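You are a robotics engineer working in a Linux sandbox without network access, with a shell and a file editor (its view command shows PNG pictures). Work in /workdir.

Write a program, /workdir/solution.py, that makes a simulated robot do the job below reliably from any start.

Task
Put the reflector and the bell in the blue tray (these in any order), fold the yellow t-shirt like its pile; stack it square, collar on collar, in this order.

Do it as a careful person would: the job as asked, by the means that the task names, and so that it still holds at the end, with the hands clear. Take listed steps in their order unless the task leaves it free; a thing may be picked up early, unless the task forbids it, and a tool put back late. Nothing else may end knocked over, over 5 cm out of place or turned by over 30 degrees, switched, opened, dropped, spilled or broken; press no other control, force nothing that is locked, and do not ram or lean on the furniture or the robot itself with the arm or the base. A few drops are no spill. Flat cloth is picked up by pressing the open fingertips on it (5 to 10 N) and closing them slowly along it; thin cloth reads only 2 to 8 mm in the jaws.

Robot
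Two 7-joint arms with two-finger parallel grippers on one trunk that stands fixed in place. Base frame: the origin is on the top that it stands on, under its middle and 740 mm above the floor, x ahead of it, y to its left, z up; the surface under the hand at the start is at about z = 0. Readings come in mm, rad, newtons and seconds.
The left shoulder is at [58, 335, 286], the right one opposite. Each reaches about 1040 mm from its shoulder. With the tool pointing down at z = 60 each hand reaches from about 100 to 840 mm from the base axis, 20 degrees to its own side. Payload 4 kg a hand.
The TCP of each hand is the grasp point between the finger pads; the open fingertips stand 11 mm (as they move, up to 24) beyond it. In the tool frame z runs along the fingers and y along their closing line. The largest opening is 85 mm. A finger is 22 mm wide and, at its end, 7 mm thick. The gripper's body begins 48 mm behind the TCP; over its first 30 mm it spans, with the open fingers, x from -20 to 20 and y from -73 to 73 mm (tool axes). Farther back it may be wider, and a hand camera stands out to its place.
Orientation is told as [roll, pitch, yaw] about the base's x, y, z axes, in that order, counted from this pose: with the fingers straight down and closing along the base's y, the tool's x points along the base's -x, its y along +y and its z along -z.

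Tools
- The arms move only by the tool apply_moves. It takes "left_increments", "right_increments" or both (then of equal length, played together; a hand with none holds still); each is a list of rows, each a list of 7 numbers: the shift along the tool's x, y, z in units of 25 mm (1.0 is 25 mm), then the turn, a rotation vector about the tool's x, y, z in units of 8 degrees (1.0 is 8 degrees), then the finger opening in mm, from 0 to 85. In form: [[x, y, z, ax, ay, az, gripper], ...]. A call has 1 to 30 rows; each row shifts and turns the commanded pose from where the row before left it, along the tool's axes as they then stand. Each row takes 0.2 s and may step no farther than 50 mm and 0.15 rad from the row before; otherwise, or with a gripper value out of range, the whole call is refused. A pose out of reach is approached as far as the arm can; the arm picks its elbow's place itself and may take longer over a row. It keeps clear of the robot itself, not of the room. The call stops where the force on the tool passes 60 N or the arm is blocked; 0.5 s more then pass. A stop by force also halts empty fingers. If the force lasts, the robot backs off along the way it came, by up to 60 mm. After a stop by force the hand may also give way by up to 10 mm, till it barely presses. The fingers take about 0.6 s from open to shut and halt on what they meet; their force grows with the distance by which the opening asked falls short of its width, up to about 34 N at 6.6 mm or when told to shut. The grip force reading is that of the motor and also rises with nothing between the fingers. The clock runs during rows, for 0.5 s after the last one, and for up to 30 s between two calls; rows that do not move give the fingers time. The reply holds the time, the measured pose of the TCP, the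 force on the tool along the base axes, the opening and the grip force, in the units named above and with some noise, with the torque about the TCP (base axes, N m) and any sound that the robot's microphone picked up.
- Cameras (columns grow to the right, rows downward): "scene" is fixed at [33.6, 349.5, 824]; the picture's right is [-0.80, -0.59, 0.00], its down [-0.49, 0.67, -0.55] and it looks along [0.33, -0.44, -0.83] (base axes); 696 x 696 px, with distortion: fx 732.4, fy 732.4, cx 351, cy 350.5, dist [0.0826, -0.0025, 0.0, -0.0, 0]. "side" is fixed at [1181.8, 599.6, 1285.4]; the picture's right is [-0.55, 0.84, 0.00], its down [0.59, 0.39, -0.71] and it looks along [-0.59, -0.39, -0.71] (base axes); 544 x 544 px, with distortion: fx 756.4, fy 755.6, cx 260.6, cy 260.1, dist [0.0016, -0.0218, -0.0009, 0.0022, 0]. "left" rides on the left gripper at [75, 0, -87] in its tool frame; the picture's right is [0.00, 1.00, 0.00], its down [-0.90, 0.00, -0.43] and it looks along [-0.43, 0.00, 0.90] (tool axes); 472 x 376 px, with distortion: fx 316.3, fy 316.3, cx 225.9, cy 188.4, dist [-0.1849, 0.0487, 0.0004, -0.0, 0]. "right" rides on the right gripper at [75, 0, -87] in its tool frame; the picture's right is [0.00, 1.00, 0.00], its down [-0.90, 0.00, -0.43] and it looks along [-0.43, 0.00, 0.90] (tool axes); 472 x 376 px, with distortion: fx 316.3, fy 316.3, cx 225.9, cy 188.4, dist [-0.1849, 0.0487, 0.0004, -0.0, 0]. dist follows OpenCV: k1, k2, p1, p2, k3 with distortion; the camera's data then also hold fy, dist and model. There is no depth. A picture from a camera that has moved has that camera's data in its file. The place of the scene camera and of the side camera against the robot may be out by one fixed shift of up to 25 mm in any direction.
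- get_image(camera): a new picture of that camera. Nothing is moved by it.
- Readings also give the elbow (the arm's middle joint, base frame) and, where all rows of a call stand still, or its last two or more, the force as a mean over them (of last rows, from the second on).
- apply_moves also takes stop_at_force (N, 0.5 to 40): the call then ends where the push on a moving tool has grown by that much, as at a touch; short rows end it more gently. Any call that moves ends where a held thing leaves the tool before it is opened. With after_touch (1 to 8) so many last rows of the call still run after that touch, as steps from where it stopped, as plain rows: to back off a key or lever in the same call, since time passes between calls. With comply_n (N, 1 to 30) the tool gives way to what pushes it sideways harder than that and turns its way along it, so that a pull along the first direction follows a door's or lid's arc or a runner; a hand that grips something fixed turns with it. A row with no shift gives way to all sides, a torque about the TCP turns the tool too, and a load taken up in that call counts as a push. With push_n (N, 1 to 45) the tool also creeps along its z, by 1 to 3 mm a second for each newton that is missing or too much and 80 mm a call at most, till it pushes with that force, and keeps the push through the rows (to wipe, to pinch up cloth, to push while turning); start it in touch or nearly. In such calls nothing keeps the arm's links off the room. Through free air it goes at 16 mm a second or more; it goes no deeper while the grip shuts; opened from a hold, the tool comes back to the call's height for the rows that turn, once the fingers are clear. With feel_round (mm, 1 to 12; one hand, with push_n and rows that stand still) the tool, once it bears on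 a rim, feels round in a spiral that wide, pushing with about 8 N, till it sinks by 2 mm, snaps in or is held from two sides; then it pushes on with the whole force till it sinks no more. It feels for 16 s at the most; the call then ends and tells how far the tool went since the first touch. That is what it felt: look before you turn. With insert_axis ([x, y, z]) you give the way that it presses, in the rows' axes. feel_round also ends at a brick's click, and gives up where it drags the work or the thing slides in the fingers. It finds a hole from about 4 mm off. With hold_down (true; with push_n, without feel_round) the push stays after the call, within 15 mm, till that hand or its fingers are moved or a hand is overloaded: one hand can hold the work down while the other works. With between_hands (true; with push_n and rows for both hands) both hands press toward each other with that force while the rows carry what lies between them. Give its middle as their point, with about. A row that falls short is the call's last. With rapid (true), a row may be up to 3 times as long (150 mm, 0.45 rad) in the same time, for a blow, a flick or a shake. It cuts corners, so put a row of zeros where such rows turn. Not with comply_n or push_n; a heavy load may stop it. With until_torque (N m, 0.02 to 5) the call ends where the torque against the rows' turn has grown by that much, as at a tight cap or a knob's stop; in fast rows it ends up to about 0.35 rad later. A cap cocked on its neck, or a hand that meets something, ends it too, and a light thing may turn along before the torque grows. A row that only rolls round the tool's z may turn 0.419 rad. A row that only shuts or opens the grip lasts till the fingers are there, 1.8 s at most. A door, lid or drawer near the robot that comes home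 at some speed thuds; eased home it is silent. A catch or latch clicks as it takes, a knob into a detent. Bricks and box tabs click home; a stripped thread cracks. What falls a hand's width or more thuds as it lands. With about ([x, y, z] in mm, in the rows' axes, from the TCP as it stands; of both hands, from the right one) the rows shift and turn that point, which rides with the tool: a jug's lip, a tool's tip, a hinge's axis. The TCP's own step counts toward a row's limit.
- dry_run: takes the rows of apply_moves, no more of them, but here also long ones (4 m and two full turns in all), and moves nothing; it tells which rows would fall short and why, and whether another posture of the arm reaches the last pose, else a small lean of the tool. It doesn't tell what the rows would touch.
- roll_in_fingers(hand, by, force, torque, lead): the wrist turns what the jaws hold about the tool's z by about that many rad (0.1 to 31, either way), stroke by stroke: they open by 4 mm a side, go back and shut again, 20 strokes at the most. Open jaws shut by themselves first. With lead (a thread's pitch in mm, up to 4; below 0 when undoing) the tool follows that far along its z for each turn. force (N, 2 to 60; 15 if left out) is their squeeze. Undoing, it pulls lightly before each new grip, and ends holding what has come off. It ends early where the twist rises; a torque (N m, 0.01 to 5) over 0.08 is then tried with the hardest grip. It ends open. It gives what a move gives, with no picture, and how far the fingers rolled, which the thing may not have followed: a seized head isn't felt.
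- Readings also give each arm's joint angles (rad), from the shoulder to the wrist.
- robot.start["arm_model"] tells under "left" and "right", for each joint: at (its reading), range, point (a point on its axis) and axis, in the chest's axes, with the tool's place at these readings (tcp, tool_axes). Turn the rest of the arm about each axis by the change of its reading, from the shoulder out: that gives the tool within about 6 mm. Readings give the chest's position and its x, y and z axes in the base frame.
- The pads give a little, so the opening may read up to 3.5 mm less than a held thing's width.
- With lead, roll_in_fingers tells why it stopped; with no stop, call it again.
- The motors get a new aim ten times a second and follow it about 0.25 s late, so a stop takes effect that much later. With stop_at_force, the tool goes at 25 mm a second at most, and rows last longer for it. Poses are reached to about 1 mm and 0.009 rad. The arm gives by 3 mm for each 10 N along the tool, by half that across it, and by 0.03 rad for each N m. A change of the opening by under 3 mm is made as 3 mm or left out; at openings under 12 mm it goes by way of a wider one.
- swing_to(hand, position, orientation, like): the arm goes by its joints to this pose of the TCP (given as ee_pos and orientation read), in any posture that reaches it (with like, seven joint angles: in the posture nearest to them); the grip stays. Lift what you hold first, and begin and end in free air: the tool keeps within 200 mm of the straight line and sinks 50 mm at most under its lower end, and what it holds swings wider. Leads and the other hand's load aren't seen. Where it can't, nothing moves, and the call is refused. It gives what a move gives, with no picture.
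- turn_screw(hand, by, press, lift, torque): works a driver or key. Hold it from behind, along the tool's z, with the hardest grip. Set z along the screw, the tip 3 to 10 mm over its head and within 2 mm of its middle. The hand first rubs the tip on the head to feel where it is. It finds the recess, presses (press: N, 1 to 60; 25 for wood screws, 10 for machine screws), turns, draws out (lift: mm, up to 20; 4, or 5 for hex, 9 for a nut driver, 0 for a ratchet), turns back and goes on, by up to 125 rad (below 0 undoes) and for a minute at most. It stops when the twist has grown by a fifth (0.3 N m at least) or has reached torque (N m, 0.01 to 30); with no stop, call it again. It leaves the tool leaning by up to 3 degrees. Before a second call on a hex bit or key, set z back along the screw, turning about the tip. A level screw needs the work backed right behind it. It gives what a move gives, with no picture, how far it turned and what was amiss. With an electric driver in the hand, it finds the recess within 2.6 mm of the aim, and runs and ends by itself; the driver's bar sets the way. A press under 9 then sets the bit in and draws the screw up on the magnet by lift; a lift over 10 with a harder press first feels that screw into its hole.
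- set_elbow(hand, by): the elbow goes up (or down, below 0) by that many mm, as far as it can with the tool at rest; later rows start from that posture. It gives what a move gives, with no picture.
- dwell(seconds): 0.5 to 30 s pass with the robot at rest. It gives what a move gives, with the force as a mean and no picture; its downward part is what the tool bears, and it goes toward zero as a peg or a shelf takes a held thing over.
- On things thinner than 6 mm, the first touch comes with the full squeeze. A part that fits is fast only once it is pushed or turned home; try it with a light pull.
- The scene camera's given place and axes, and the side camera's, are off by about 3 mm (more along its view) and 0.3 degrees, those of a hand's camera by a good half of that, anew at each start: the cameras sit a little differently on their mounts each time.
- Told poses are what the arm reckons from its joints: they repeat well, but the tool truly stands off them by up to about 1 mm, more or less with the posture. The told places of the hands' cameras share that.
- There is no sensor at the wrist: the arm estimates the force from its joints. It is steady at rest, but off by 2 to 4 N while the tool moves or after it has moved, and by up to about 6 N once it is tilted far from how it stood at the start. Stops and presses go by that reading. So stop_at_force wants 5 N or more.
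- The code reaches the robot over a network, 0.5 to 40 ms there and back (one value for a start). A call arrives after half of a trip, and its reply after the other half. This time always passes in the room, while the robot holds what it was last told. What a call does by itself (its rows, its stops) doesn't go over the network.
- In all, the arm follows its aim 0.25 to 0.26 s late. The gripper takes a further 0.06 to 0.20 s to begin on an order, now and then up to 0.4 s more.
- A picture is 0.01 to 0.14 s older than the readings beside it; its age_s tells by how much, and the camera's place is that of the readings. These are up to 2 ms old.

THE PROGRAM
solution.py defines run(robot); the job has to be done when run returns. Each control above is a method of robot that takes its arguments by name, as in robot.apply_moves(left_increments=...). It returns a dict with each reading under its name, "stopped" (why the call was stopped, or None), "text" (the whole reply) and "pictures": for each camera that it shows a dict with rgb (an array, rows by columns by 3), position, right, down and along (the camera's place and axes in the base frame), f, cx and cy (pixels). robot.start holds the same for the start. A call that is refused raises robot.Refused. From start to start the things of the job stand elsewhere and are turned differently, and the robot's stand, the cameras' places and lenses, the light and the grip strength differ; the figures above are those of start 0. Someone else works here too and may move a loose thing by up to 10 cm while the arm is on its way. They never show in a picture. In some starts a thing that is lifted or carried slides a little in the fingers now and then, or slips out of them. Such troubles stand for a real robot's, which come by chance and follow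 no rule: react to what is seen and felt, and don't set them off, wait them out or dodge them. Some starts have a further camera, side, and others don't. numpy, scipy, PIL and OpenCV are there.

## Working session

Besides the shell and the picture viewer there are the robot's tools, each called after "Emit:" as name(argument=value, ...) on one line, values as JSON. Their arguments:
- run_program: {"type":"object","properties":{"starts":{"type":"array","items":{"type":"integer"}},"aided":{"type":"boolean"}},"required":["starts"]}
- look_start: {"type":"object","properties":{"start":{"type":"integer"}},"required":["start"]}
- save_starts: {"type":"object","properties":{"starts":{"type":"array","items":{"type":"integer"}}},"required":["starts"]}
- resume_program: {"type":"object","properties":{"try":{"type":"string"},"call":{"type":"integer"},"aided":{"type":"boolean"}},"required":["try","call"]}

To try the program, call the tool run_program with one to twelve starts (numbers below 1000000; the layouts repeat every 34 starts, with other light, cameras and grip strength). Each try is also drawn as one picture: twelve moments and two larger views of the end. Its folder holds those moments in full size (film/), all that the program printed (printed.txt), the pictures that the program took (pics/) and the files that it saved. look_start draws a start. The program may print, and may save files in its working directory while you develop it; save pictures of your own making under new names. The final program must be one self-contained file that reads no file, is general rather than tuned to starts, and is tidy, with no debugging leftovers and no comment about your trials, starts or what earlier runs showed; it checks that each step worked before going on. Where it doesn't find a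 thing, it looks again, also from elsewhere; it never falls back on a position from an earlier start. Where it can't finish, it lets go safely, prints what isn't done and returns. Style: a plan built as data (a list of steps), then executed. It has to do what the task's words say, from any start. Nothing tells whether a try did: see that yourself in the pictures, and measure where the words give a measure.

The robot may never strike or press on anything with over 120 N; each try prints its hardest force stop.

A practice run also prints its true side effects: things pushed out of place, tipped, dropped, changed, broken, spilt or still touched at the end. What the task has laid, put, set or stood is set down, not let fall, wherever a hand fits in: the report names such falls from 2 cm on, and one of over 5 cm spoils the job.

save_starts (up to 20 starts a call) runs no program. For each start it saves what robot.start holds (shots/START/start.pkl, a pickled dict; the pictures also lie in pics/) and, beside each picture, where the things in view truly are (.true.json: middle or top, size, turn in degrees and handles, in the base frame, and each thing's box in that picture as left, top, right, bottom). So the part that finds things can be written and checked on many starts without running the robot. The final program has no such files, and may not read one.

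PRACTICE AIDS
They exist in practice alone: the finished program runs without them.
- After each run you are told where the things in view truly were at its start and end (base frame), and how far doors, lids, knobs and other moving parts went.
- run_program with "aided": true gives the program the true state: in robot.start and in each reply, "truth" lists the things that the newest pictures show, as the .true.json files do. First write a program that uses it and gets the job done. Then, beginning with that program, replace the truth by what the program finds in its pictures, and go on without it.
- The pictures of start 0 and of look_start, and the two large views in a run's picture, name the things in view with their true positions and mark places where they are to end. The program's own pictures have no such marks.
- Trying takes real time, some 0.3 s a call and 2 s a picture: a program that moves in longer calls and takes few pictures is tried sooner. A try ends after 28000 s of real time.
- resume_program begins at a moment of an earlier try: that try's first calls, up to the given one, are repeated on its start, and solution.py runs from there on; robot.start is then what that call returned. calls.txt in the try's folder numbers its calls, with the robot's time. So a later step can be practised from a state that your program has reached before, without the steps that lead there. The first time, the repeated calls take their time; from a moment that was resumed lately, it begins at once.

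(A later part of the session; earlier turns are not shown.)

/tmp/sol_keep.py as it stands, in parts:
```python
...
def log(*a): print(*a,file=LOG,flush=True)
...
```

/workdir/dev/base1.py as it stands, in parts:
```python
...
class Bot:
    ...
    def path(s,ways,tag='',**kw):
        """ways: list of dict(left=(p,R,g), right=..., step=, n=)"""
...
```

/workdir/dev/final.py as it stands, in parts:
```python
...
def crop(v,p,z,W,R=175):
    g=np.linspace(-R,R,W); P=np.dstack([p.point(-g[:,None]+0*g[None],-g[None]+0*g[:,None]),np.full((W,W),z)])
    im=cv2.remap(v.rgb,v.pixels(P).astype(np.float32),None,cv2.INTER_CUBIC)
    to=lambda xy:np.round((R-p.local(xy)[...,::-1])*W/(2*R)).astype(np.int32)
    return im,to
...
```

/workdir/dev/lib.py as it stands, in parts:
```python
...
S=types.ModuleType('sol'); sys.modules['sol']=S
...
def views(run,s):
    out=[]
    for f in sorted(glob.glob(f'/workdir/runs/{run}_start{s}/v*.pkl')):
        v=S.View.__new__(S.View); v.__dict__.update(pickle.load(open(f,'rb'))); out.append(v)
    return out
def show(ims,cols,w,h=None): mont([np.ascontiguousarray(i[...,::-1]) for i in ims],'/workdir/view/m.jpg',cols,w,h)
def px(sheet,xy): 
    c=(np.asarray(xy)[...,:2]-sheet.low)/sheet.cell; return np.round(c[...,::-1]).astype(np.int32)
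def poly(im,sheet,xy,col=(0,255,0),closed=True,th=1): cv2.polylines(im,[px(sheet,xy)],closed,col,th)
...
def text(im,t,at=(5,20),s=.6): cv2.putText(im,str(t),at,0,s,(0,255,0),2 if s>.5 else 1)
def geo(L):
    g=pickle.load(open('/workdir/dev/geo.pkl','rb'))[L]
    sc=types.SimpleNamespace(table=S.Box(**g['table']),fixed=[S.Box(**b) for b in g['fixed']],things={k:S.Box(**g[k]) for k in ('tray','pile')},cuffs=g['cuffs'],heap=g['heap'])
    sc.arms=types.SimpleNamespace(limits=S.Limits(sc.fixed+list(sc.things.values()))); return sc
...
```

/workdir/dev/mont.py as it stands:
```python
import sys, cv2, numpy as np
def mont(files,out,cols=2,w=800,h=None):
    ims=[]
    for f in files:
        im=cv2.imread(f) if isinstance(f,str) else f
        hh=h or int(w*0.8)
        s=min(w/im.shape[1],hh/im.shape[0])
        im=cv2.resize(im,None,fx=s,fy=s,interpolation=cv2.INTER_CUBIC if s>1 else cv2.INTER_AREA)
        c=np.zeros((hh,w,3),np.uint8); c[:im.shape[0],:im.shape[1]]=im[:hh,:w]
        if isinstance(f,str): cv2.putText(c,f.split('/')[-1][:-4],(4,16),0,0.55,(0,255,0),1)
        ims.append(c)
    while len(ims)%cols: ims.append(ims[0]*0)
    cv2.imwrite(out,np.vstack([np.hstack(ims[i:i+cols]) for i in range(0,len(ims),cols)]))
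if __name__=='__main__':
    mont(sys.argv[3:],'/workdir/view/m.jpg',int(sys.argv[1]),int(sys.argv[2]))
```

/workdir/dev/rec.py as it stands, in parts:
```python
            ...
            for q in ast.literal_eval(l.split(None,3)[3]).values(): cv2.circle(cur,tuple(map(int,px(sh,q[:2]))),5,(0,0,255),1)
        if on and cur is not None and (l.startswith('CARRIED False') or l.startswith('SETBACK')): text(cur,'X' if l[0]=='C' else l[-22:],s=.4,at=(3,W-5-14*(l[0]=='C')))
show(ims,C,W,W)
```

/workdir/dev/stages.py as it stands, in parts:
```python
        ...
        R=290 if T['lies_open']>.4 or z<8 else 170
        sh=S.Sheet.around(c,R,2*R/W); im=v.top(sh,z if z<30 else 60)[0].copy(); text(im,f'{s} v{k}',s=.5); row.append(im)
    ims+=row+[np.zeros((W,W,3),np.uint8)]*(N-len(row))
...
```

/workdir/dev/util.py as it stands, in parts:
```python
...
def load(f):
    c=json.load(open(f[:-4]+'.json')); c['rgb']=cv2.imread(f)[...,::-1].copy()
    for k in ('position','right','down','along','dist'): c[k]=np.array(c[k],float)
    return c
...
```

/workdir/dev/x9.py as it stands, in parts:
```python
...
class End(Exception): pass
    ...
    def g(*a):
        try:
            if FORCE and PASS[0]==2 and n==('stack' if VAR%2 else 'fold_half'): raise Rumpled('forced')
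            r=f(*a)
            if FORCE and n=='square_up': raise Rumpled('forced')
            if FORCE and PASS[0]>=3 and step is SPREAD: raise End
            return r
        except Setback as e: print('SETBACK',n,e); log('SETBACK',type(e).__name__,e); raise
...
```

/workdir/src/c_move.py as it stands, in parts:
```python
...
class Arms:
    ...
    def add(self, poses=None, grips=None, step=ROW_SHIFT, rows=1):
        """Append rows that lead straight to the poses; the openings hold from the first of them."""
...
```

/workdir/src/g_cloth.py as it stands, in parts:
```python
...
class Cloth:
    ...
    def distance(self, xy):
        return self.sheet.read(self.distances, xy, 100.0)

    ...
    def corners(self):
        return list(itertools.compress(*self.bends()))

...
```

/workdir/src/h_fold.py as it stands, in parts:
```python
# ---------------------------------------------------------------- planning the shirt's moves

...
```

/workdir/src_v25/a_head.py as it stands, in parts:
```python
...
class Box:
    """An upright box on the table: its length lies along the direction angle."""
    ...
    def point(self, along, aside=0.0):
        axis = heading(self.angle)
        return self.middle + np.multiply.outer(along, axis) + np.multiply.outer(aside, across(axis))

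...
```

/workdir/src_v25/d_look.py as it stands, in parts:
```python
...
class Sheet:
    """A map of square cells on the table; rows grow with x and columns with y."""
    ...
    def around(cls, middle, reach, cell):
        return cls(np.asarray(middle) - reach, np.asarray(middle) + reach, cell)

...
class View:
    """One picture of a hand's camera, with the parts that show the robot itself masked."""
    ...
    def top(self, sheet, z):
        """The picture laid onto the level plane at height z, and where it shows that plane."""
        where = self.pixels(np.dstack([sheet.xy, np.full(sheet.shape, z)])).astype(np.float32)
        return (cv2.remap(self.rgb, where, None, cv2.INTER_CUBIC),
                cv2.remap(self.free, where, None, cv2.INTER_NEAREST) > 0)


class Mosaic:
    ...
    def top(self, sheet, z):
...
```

View /workdir/view/m.jpg

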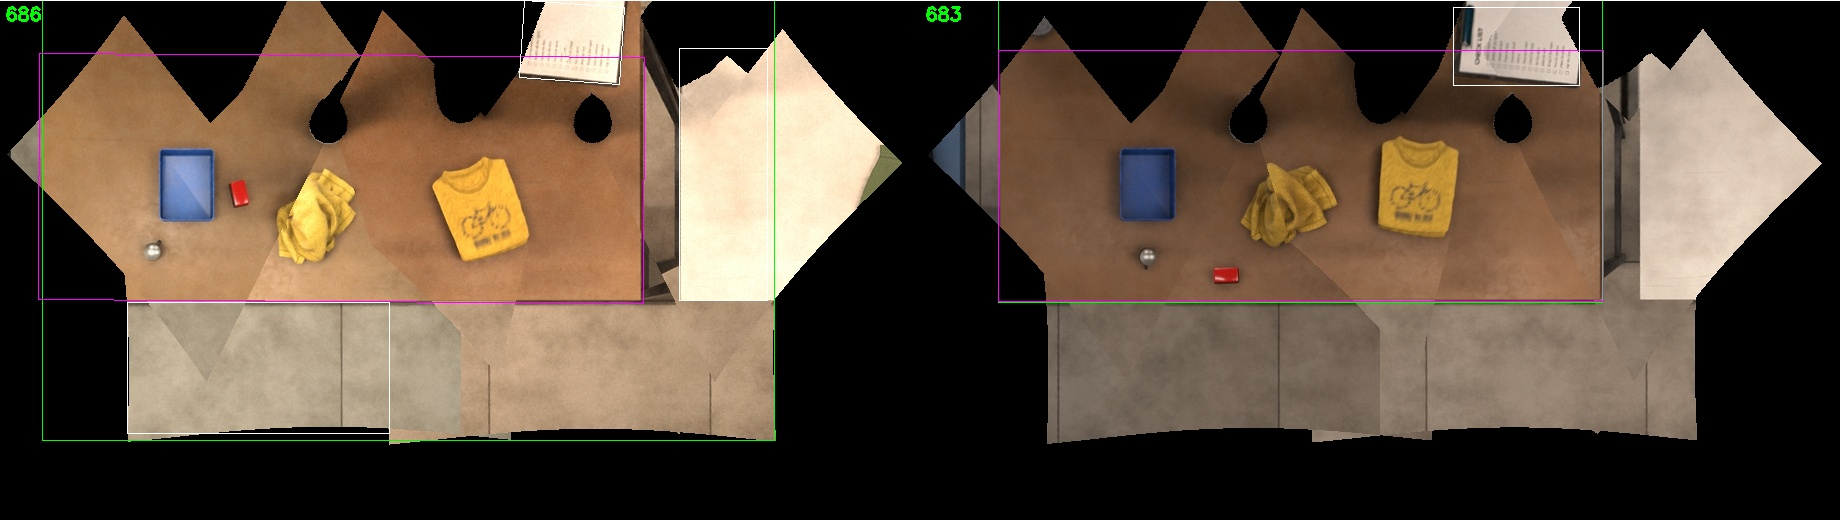

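View /workdir/view/n.jpg

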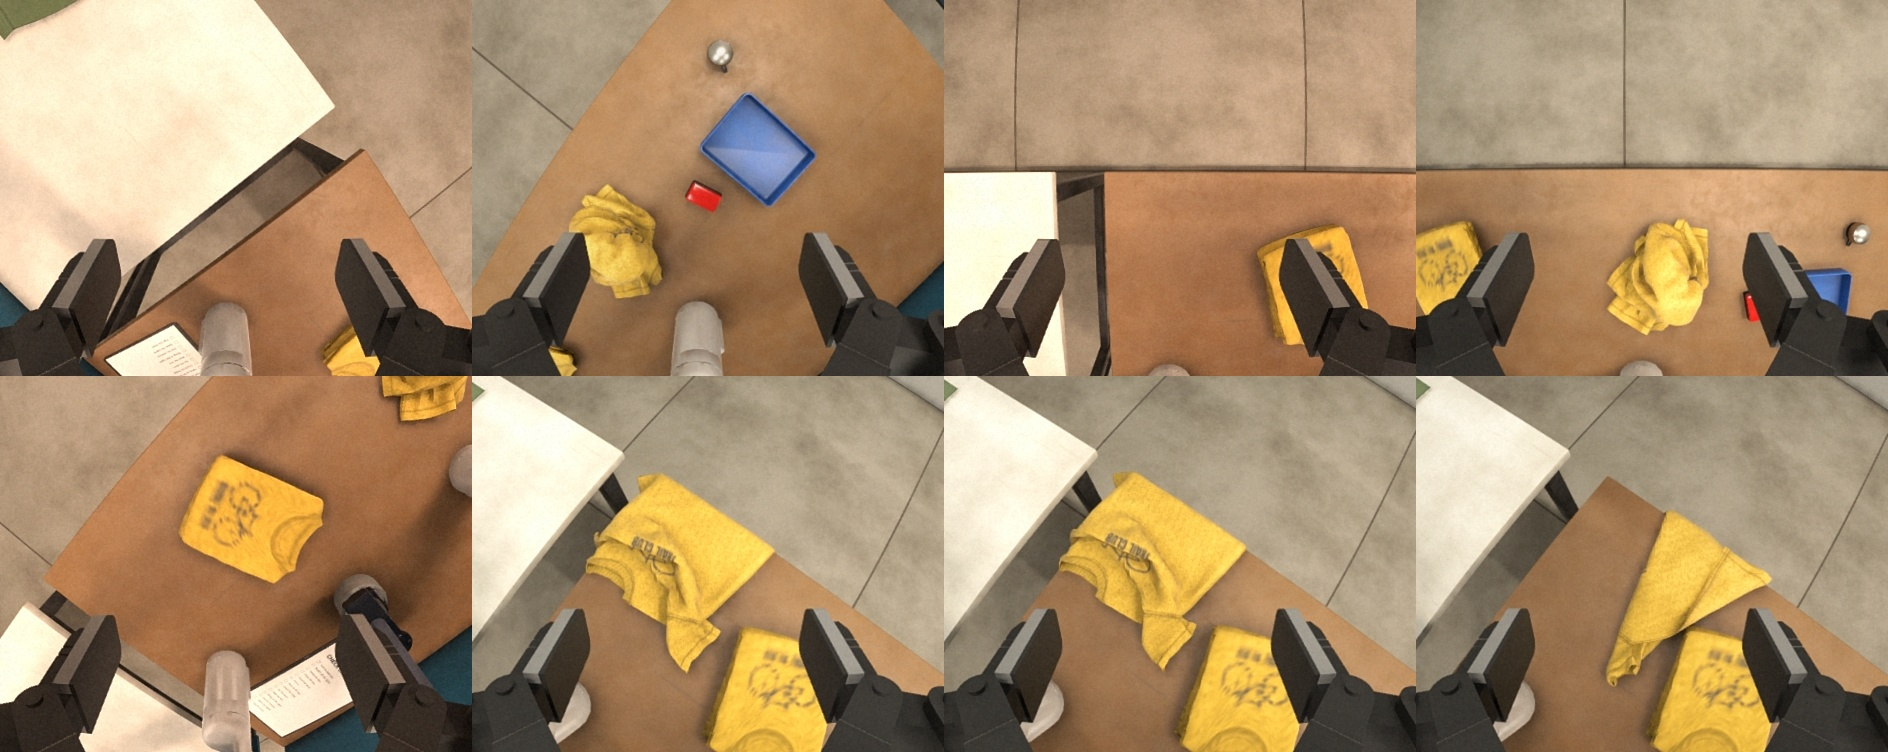

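```bash
cd /workdir/dev; cat > cast.py <<'EOF'
from lib import *
import glob,os,re
R=[]
sh=S.Sheet((-250,-1150),(1050,1150),7.)
dirs=[d for d in sorted(glob.glob('/workdir/runs/*_start*')) if os.path.exists(d+'/v005.pkl')]
print(len(dirs))
seen=set()
def ld(f):
    v=S.View.__new__(S.View); v.__dict__.update(pickle.load(open(f,'rb'))); return v
for d in dirs:
    s=int(d.split('start')[-1])
    if s in seen: continue
    try: g=geo(s%34)
    except Exception: continue
    seen.add(s)
    for k in range(1,6):
        v=ld(d+'/v%03d.pkl'%k)
        if not hasattr(v,'free') or v.rgb.shape[0]!=376: continue
        rows,cols=np.indices(v.rgb.shape[:2]); x=(cols-v.middle[0])/v.focal[0]; y=(rows-v.middle[1])/v.focal[1]
        fin=(y>0.42)&(np.abs(x)>0.46)&(np.abs(x)<0.6)
        f=np.log(v.rgb[fin].mean(0)+6)
        im,se=v.top(sh,0.); L=np.log(im.astype(np.float32)+6)
        t=se&(g.table.distance(sh.xy)<-30); fl=se&(g.table.distance(sh.xy)>30)&(sh.xy[...,0]>520)
        tt=np.median(L[t],0) if t.sum()>300 else np.full(3,np.nan); ff=np.median(L[fl],0) if fl.sum()>300 else np.full(3,np.nan)
        R.append([s,k,v.hand=='left',*f,*tt,*ff,int(os.path.basename(d)[:3])])
R=np.array(R); np.save('/tmp/cast.npy',R); print(R.shape,len(seen))
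w=lambda a:a[:,0]-a[:,2]; ye=lambda a:2*a[:,1]-a[:,0]-a[:,2]
f,t,fl=R[:,3:6],R[:,6:9],R[:,9:12]
P=lambda n,a: print(n,np.nanpercentile(a,[0,1,10,50,90,99,100]).round(2))
P('finger light',np.exp(f[:,1])-6);P('finger w',w(f));P('table w',w(t));P('floor w',w(fl));P('t-f',w(t)-w(f));P('fl-f',w(fl)-w(f));P('t-fl',w(t)-w(fl))
P('finger y',ye(f));P('table y',ye(t));P('floor y',ye(fl));P('t-f',ye(t)-ye(f));P('fl-f',ye(fl)-ye(f))
EOF
OMP_NUM_THREADS=1 python3 cast.py; python3 - <<'EOF'
import sys; sys.path.insert(0,'/workdir/dev')
from lib import *
V=views('026',686)+views('026',683)[:4]; ims=[]
for v in V[:2]+V[-2:]:
    rows,cols=np.indices(v.rgb.shape[:2]); x=(cols-v.middle[0])/v.focal[0]; y=(rows-v.middle[1])/v.focal[1]
    fin=(y>0.42)&(np.abs(x)>0.46)&(np.abs(x)<0.6); im=np.clip(v.rgb*2.0,0,255).astype(np.uint8)
    cv2.drawContours(im,cv2.findContours(fin.astype(np.uint8),0,1)[0],-1,(0,255,0),1); ims.append(im)
show(ims,4,472,376)
EOF
```

```text
158
(775, 13) 155
finger light [19.07 24.48 30.21 39.33 54.09 72.5  88.78]
finger w [-0.13 -0.09 -0.02  0.11  0.2   0.28  0.37]
table w [0.3  0.42 0.51 0.63 0.74 0.83 0.89]
floor w [0.05 0.06 0.12 0.21 0.29 0.37 0.39]
t-f [0.27 0.34 0.45 0.53 0.6  0.67 0.72]
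fl-f [-0.03  0.03  0.06  0.1   0.16  0.22  0.29]
t-fl [0.24 0.26 0.34 0.42 0.49 0.53 0.61]
finger y [-0.15 -0.09 -0.05 -0.01  0.03  0.07  0.1 ]
table y [-0.11 -0.09 -0.03  0.05  0.13  0.2   0.23]
floor y [-0.1  -0.03  0.    0.04  0.07  0.1   0.13]
t-f [-0.07 -0.05 -0.01  0.06  0.12  0.18  0.23]
fl-f [-0.02  0.01  0.03  0.05  0.07  0.09  0.11]
```

View /workdir/view/m.jpg

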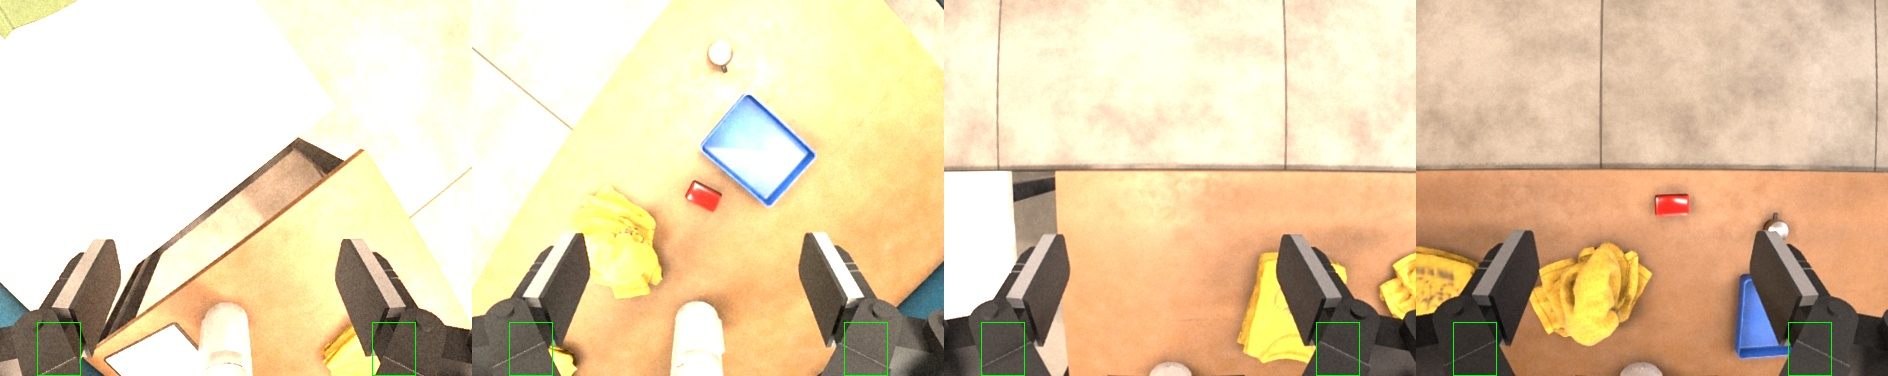

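```bash
cd /workdir/dev; cat > un.py <<'EOF'
# un.py RUN starts: inspection views of unaided runs in the pile's frame
from lib import *
import os,glob
from final import crop
PT=pickle.load(open('/workdir/dev/piles.pkl','rb'))
run=sys.argv[1]; W=int(os.environ.get('W',300)); ims=[]; which=[int(k) for k in os.environ.get('K','-2,-1').split(',')]
for s in sys.argv[2:]:
    V=views(run,s); T=PT.get(int(s)%34)
    st=pickle.load(open(sorted(glob.glob(f'/workdir/runs/{run}_start{s}/state*.pkl'))[-1],'rb'))
    p=S.Box(np.array(T['centre'][:2]),np.radians(T['yaw']+90),229.,189.,42.) if T else S.Box(**st['things']['pile'])
    I=[int(l.split()[1])-2 for l in open(f'/workdir/runs/{run}_start{s}/log.txt') if l.startswith('INSPECT')]
    ks=[k+j for k in I for j in (0,1)]
    for w in which:
        if w>=len(ks) or not ks: continue
        im,to=crop(V[ks[w]],p,55.,W,165); cv2.polylines(im,[to(p.corners())],True,(0,255,0),1)
        text(im,f"{s}.{w}",s=.5); ims.append(im)
show(ims,int(os.environ.get('C',6)),W,W)
EOF
OMP_NUM_THREADS=1 python3 un.py 026 680 681 682 683 684 685 687 688 689 690 691
```

```text
(no output)
```

View /workdir/view/m.jpg

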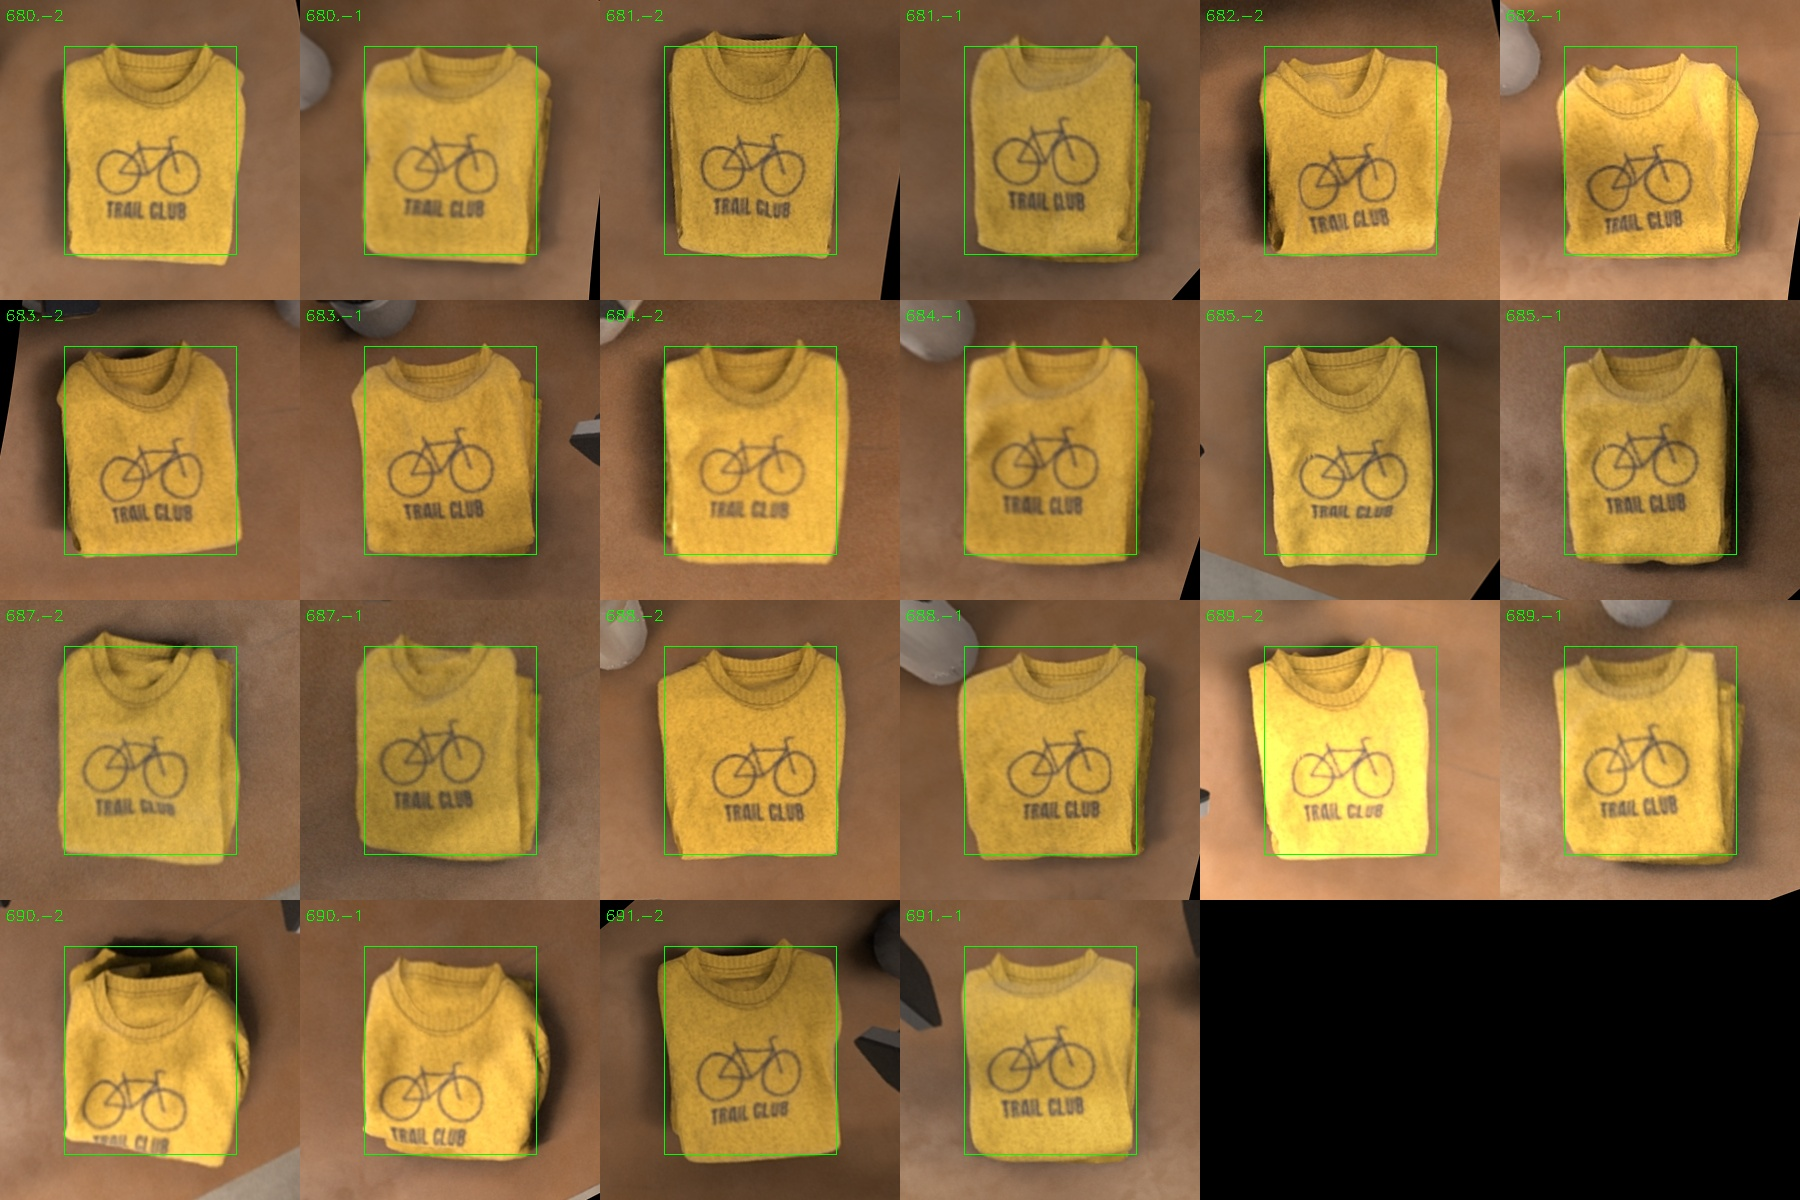

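```bash
cd /workdir/dev; cat > seq.py <<'EOF'
# seq.py RUN starts: all shirt views of unaided runs, with pinches
from lib import *
import os,glob,re,ast
run=sys.argv[1]; W=int(os.environ.get('W',225)); C=int(os.environ.get('C',8)); ims=[]
for s in sys.argv[2:]:
    V=views(run,s); last=None; cur=None; tag=''
    st=pickle.load(open(sorted(glob.glob(f'/workdir/runs/{run}_start{s}/state*.pkl'))[-1],'rb')); pl=S.Box(**st['place']); p=S.Box(**st['things']['pile'])
    for l in open(f'/workdir/runs/{run}_start{s}/log.txt'):
        if l.startswith('STEP'): tag=l[5:].strip().replace("the shirt's ","").replace('the shirt ','')[:14]
        if l.startswith('SEE') or l.startswith('INSPECT'):
            k=int(l.split()[1])-1-(l[0]=='I')
            if k!=last:
                v=V[k]; R=290
                if l[0]=='I': mid=p.middle; z=55.; R=200
                else:
                    z=8.; mid=pl.point(215)
                    if last is None: 
                        d=v.axes[:,2]; mid=(v.position-d*v.position[2]/d[2])[:2]
                sh=S.Sheet.around(mid,R,2*R/W); cur=np.ascontiguousarray(v.top(sh,z)[0]); ims.append(cur); text(cur,f"{s} v{k} "+(l.split()[3] if l[0]=='S' else ''),s=.45,at=(3,12))
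                if l[0]=='I': poly(cur,sh,p.corners())
            last=k
        if cur is not None and l.startswith('CARRY '):
            text(cur,tag,s=.4,at=(3,26))
            for q in ast.literal_eval(l.split(None,3)[3]).values(): cv2.circle(cur,tuple(map(int,px(sh,q[:2]))),5,(0,0,255),1)
        if cur is not None and (l.startswith('CARRIED False') or l.startswith('SETBACK')): text(cur,'X' if l[0]=='C' else l.strip()[-22:],s=.4,at=(3,W-5-14*(l[0]=='C')))
show(ims,C,W,W)
EOF
OMP_NUM_THREADS=1 W=270 C=7 python3 seq.py 026 682 690
```

```text
(no output)
```

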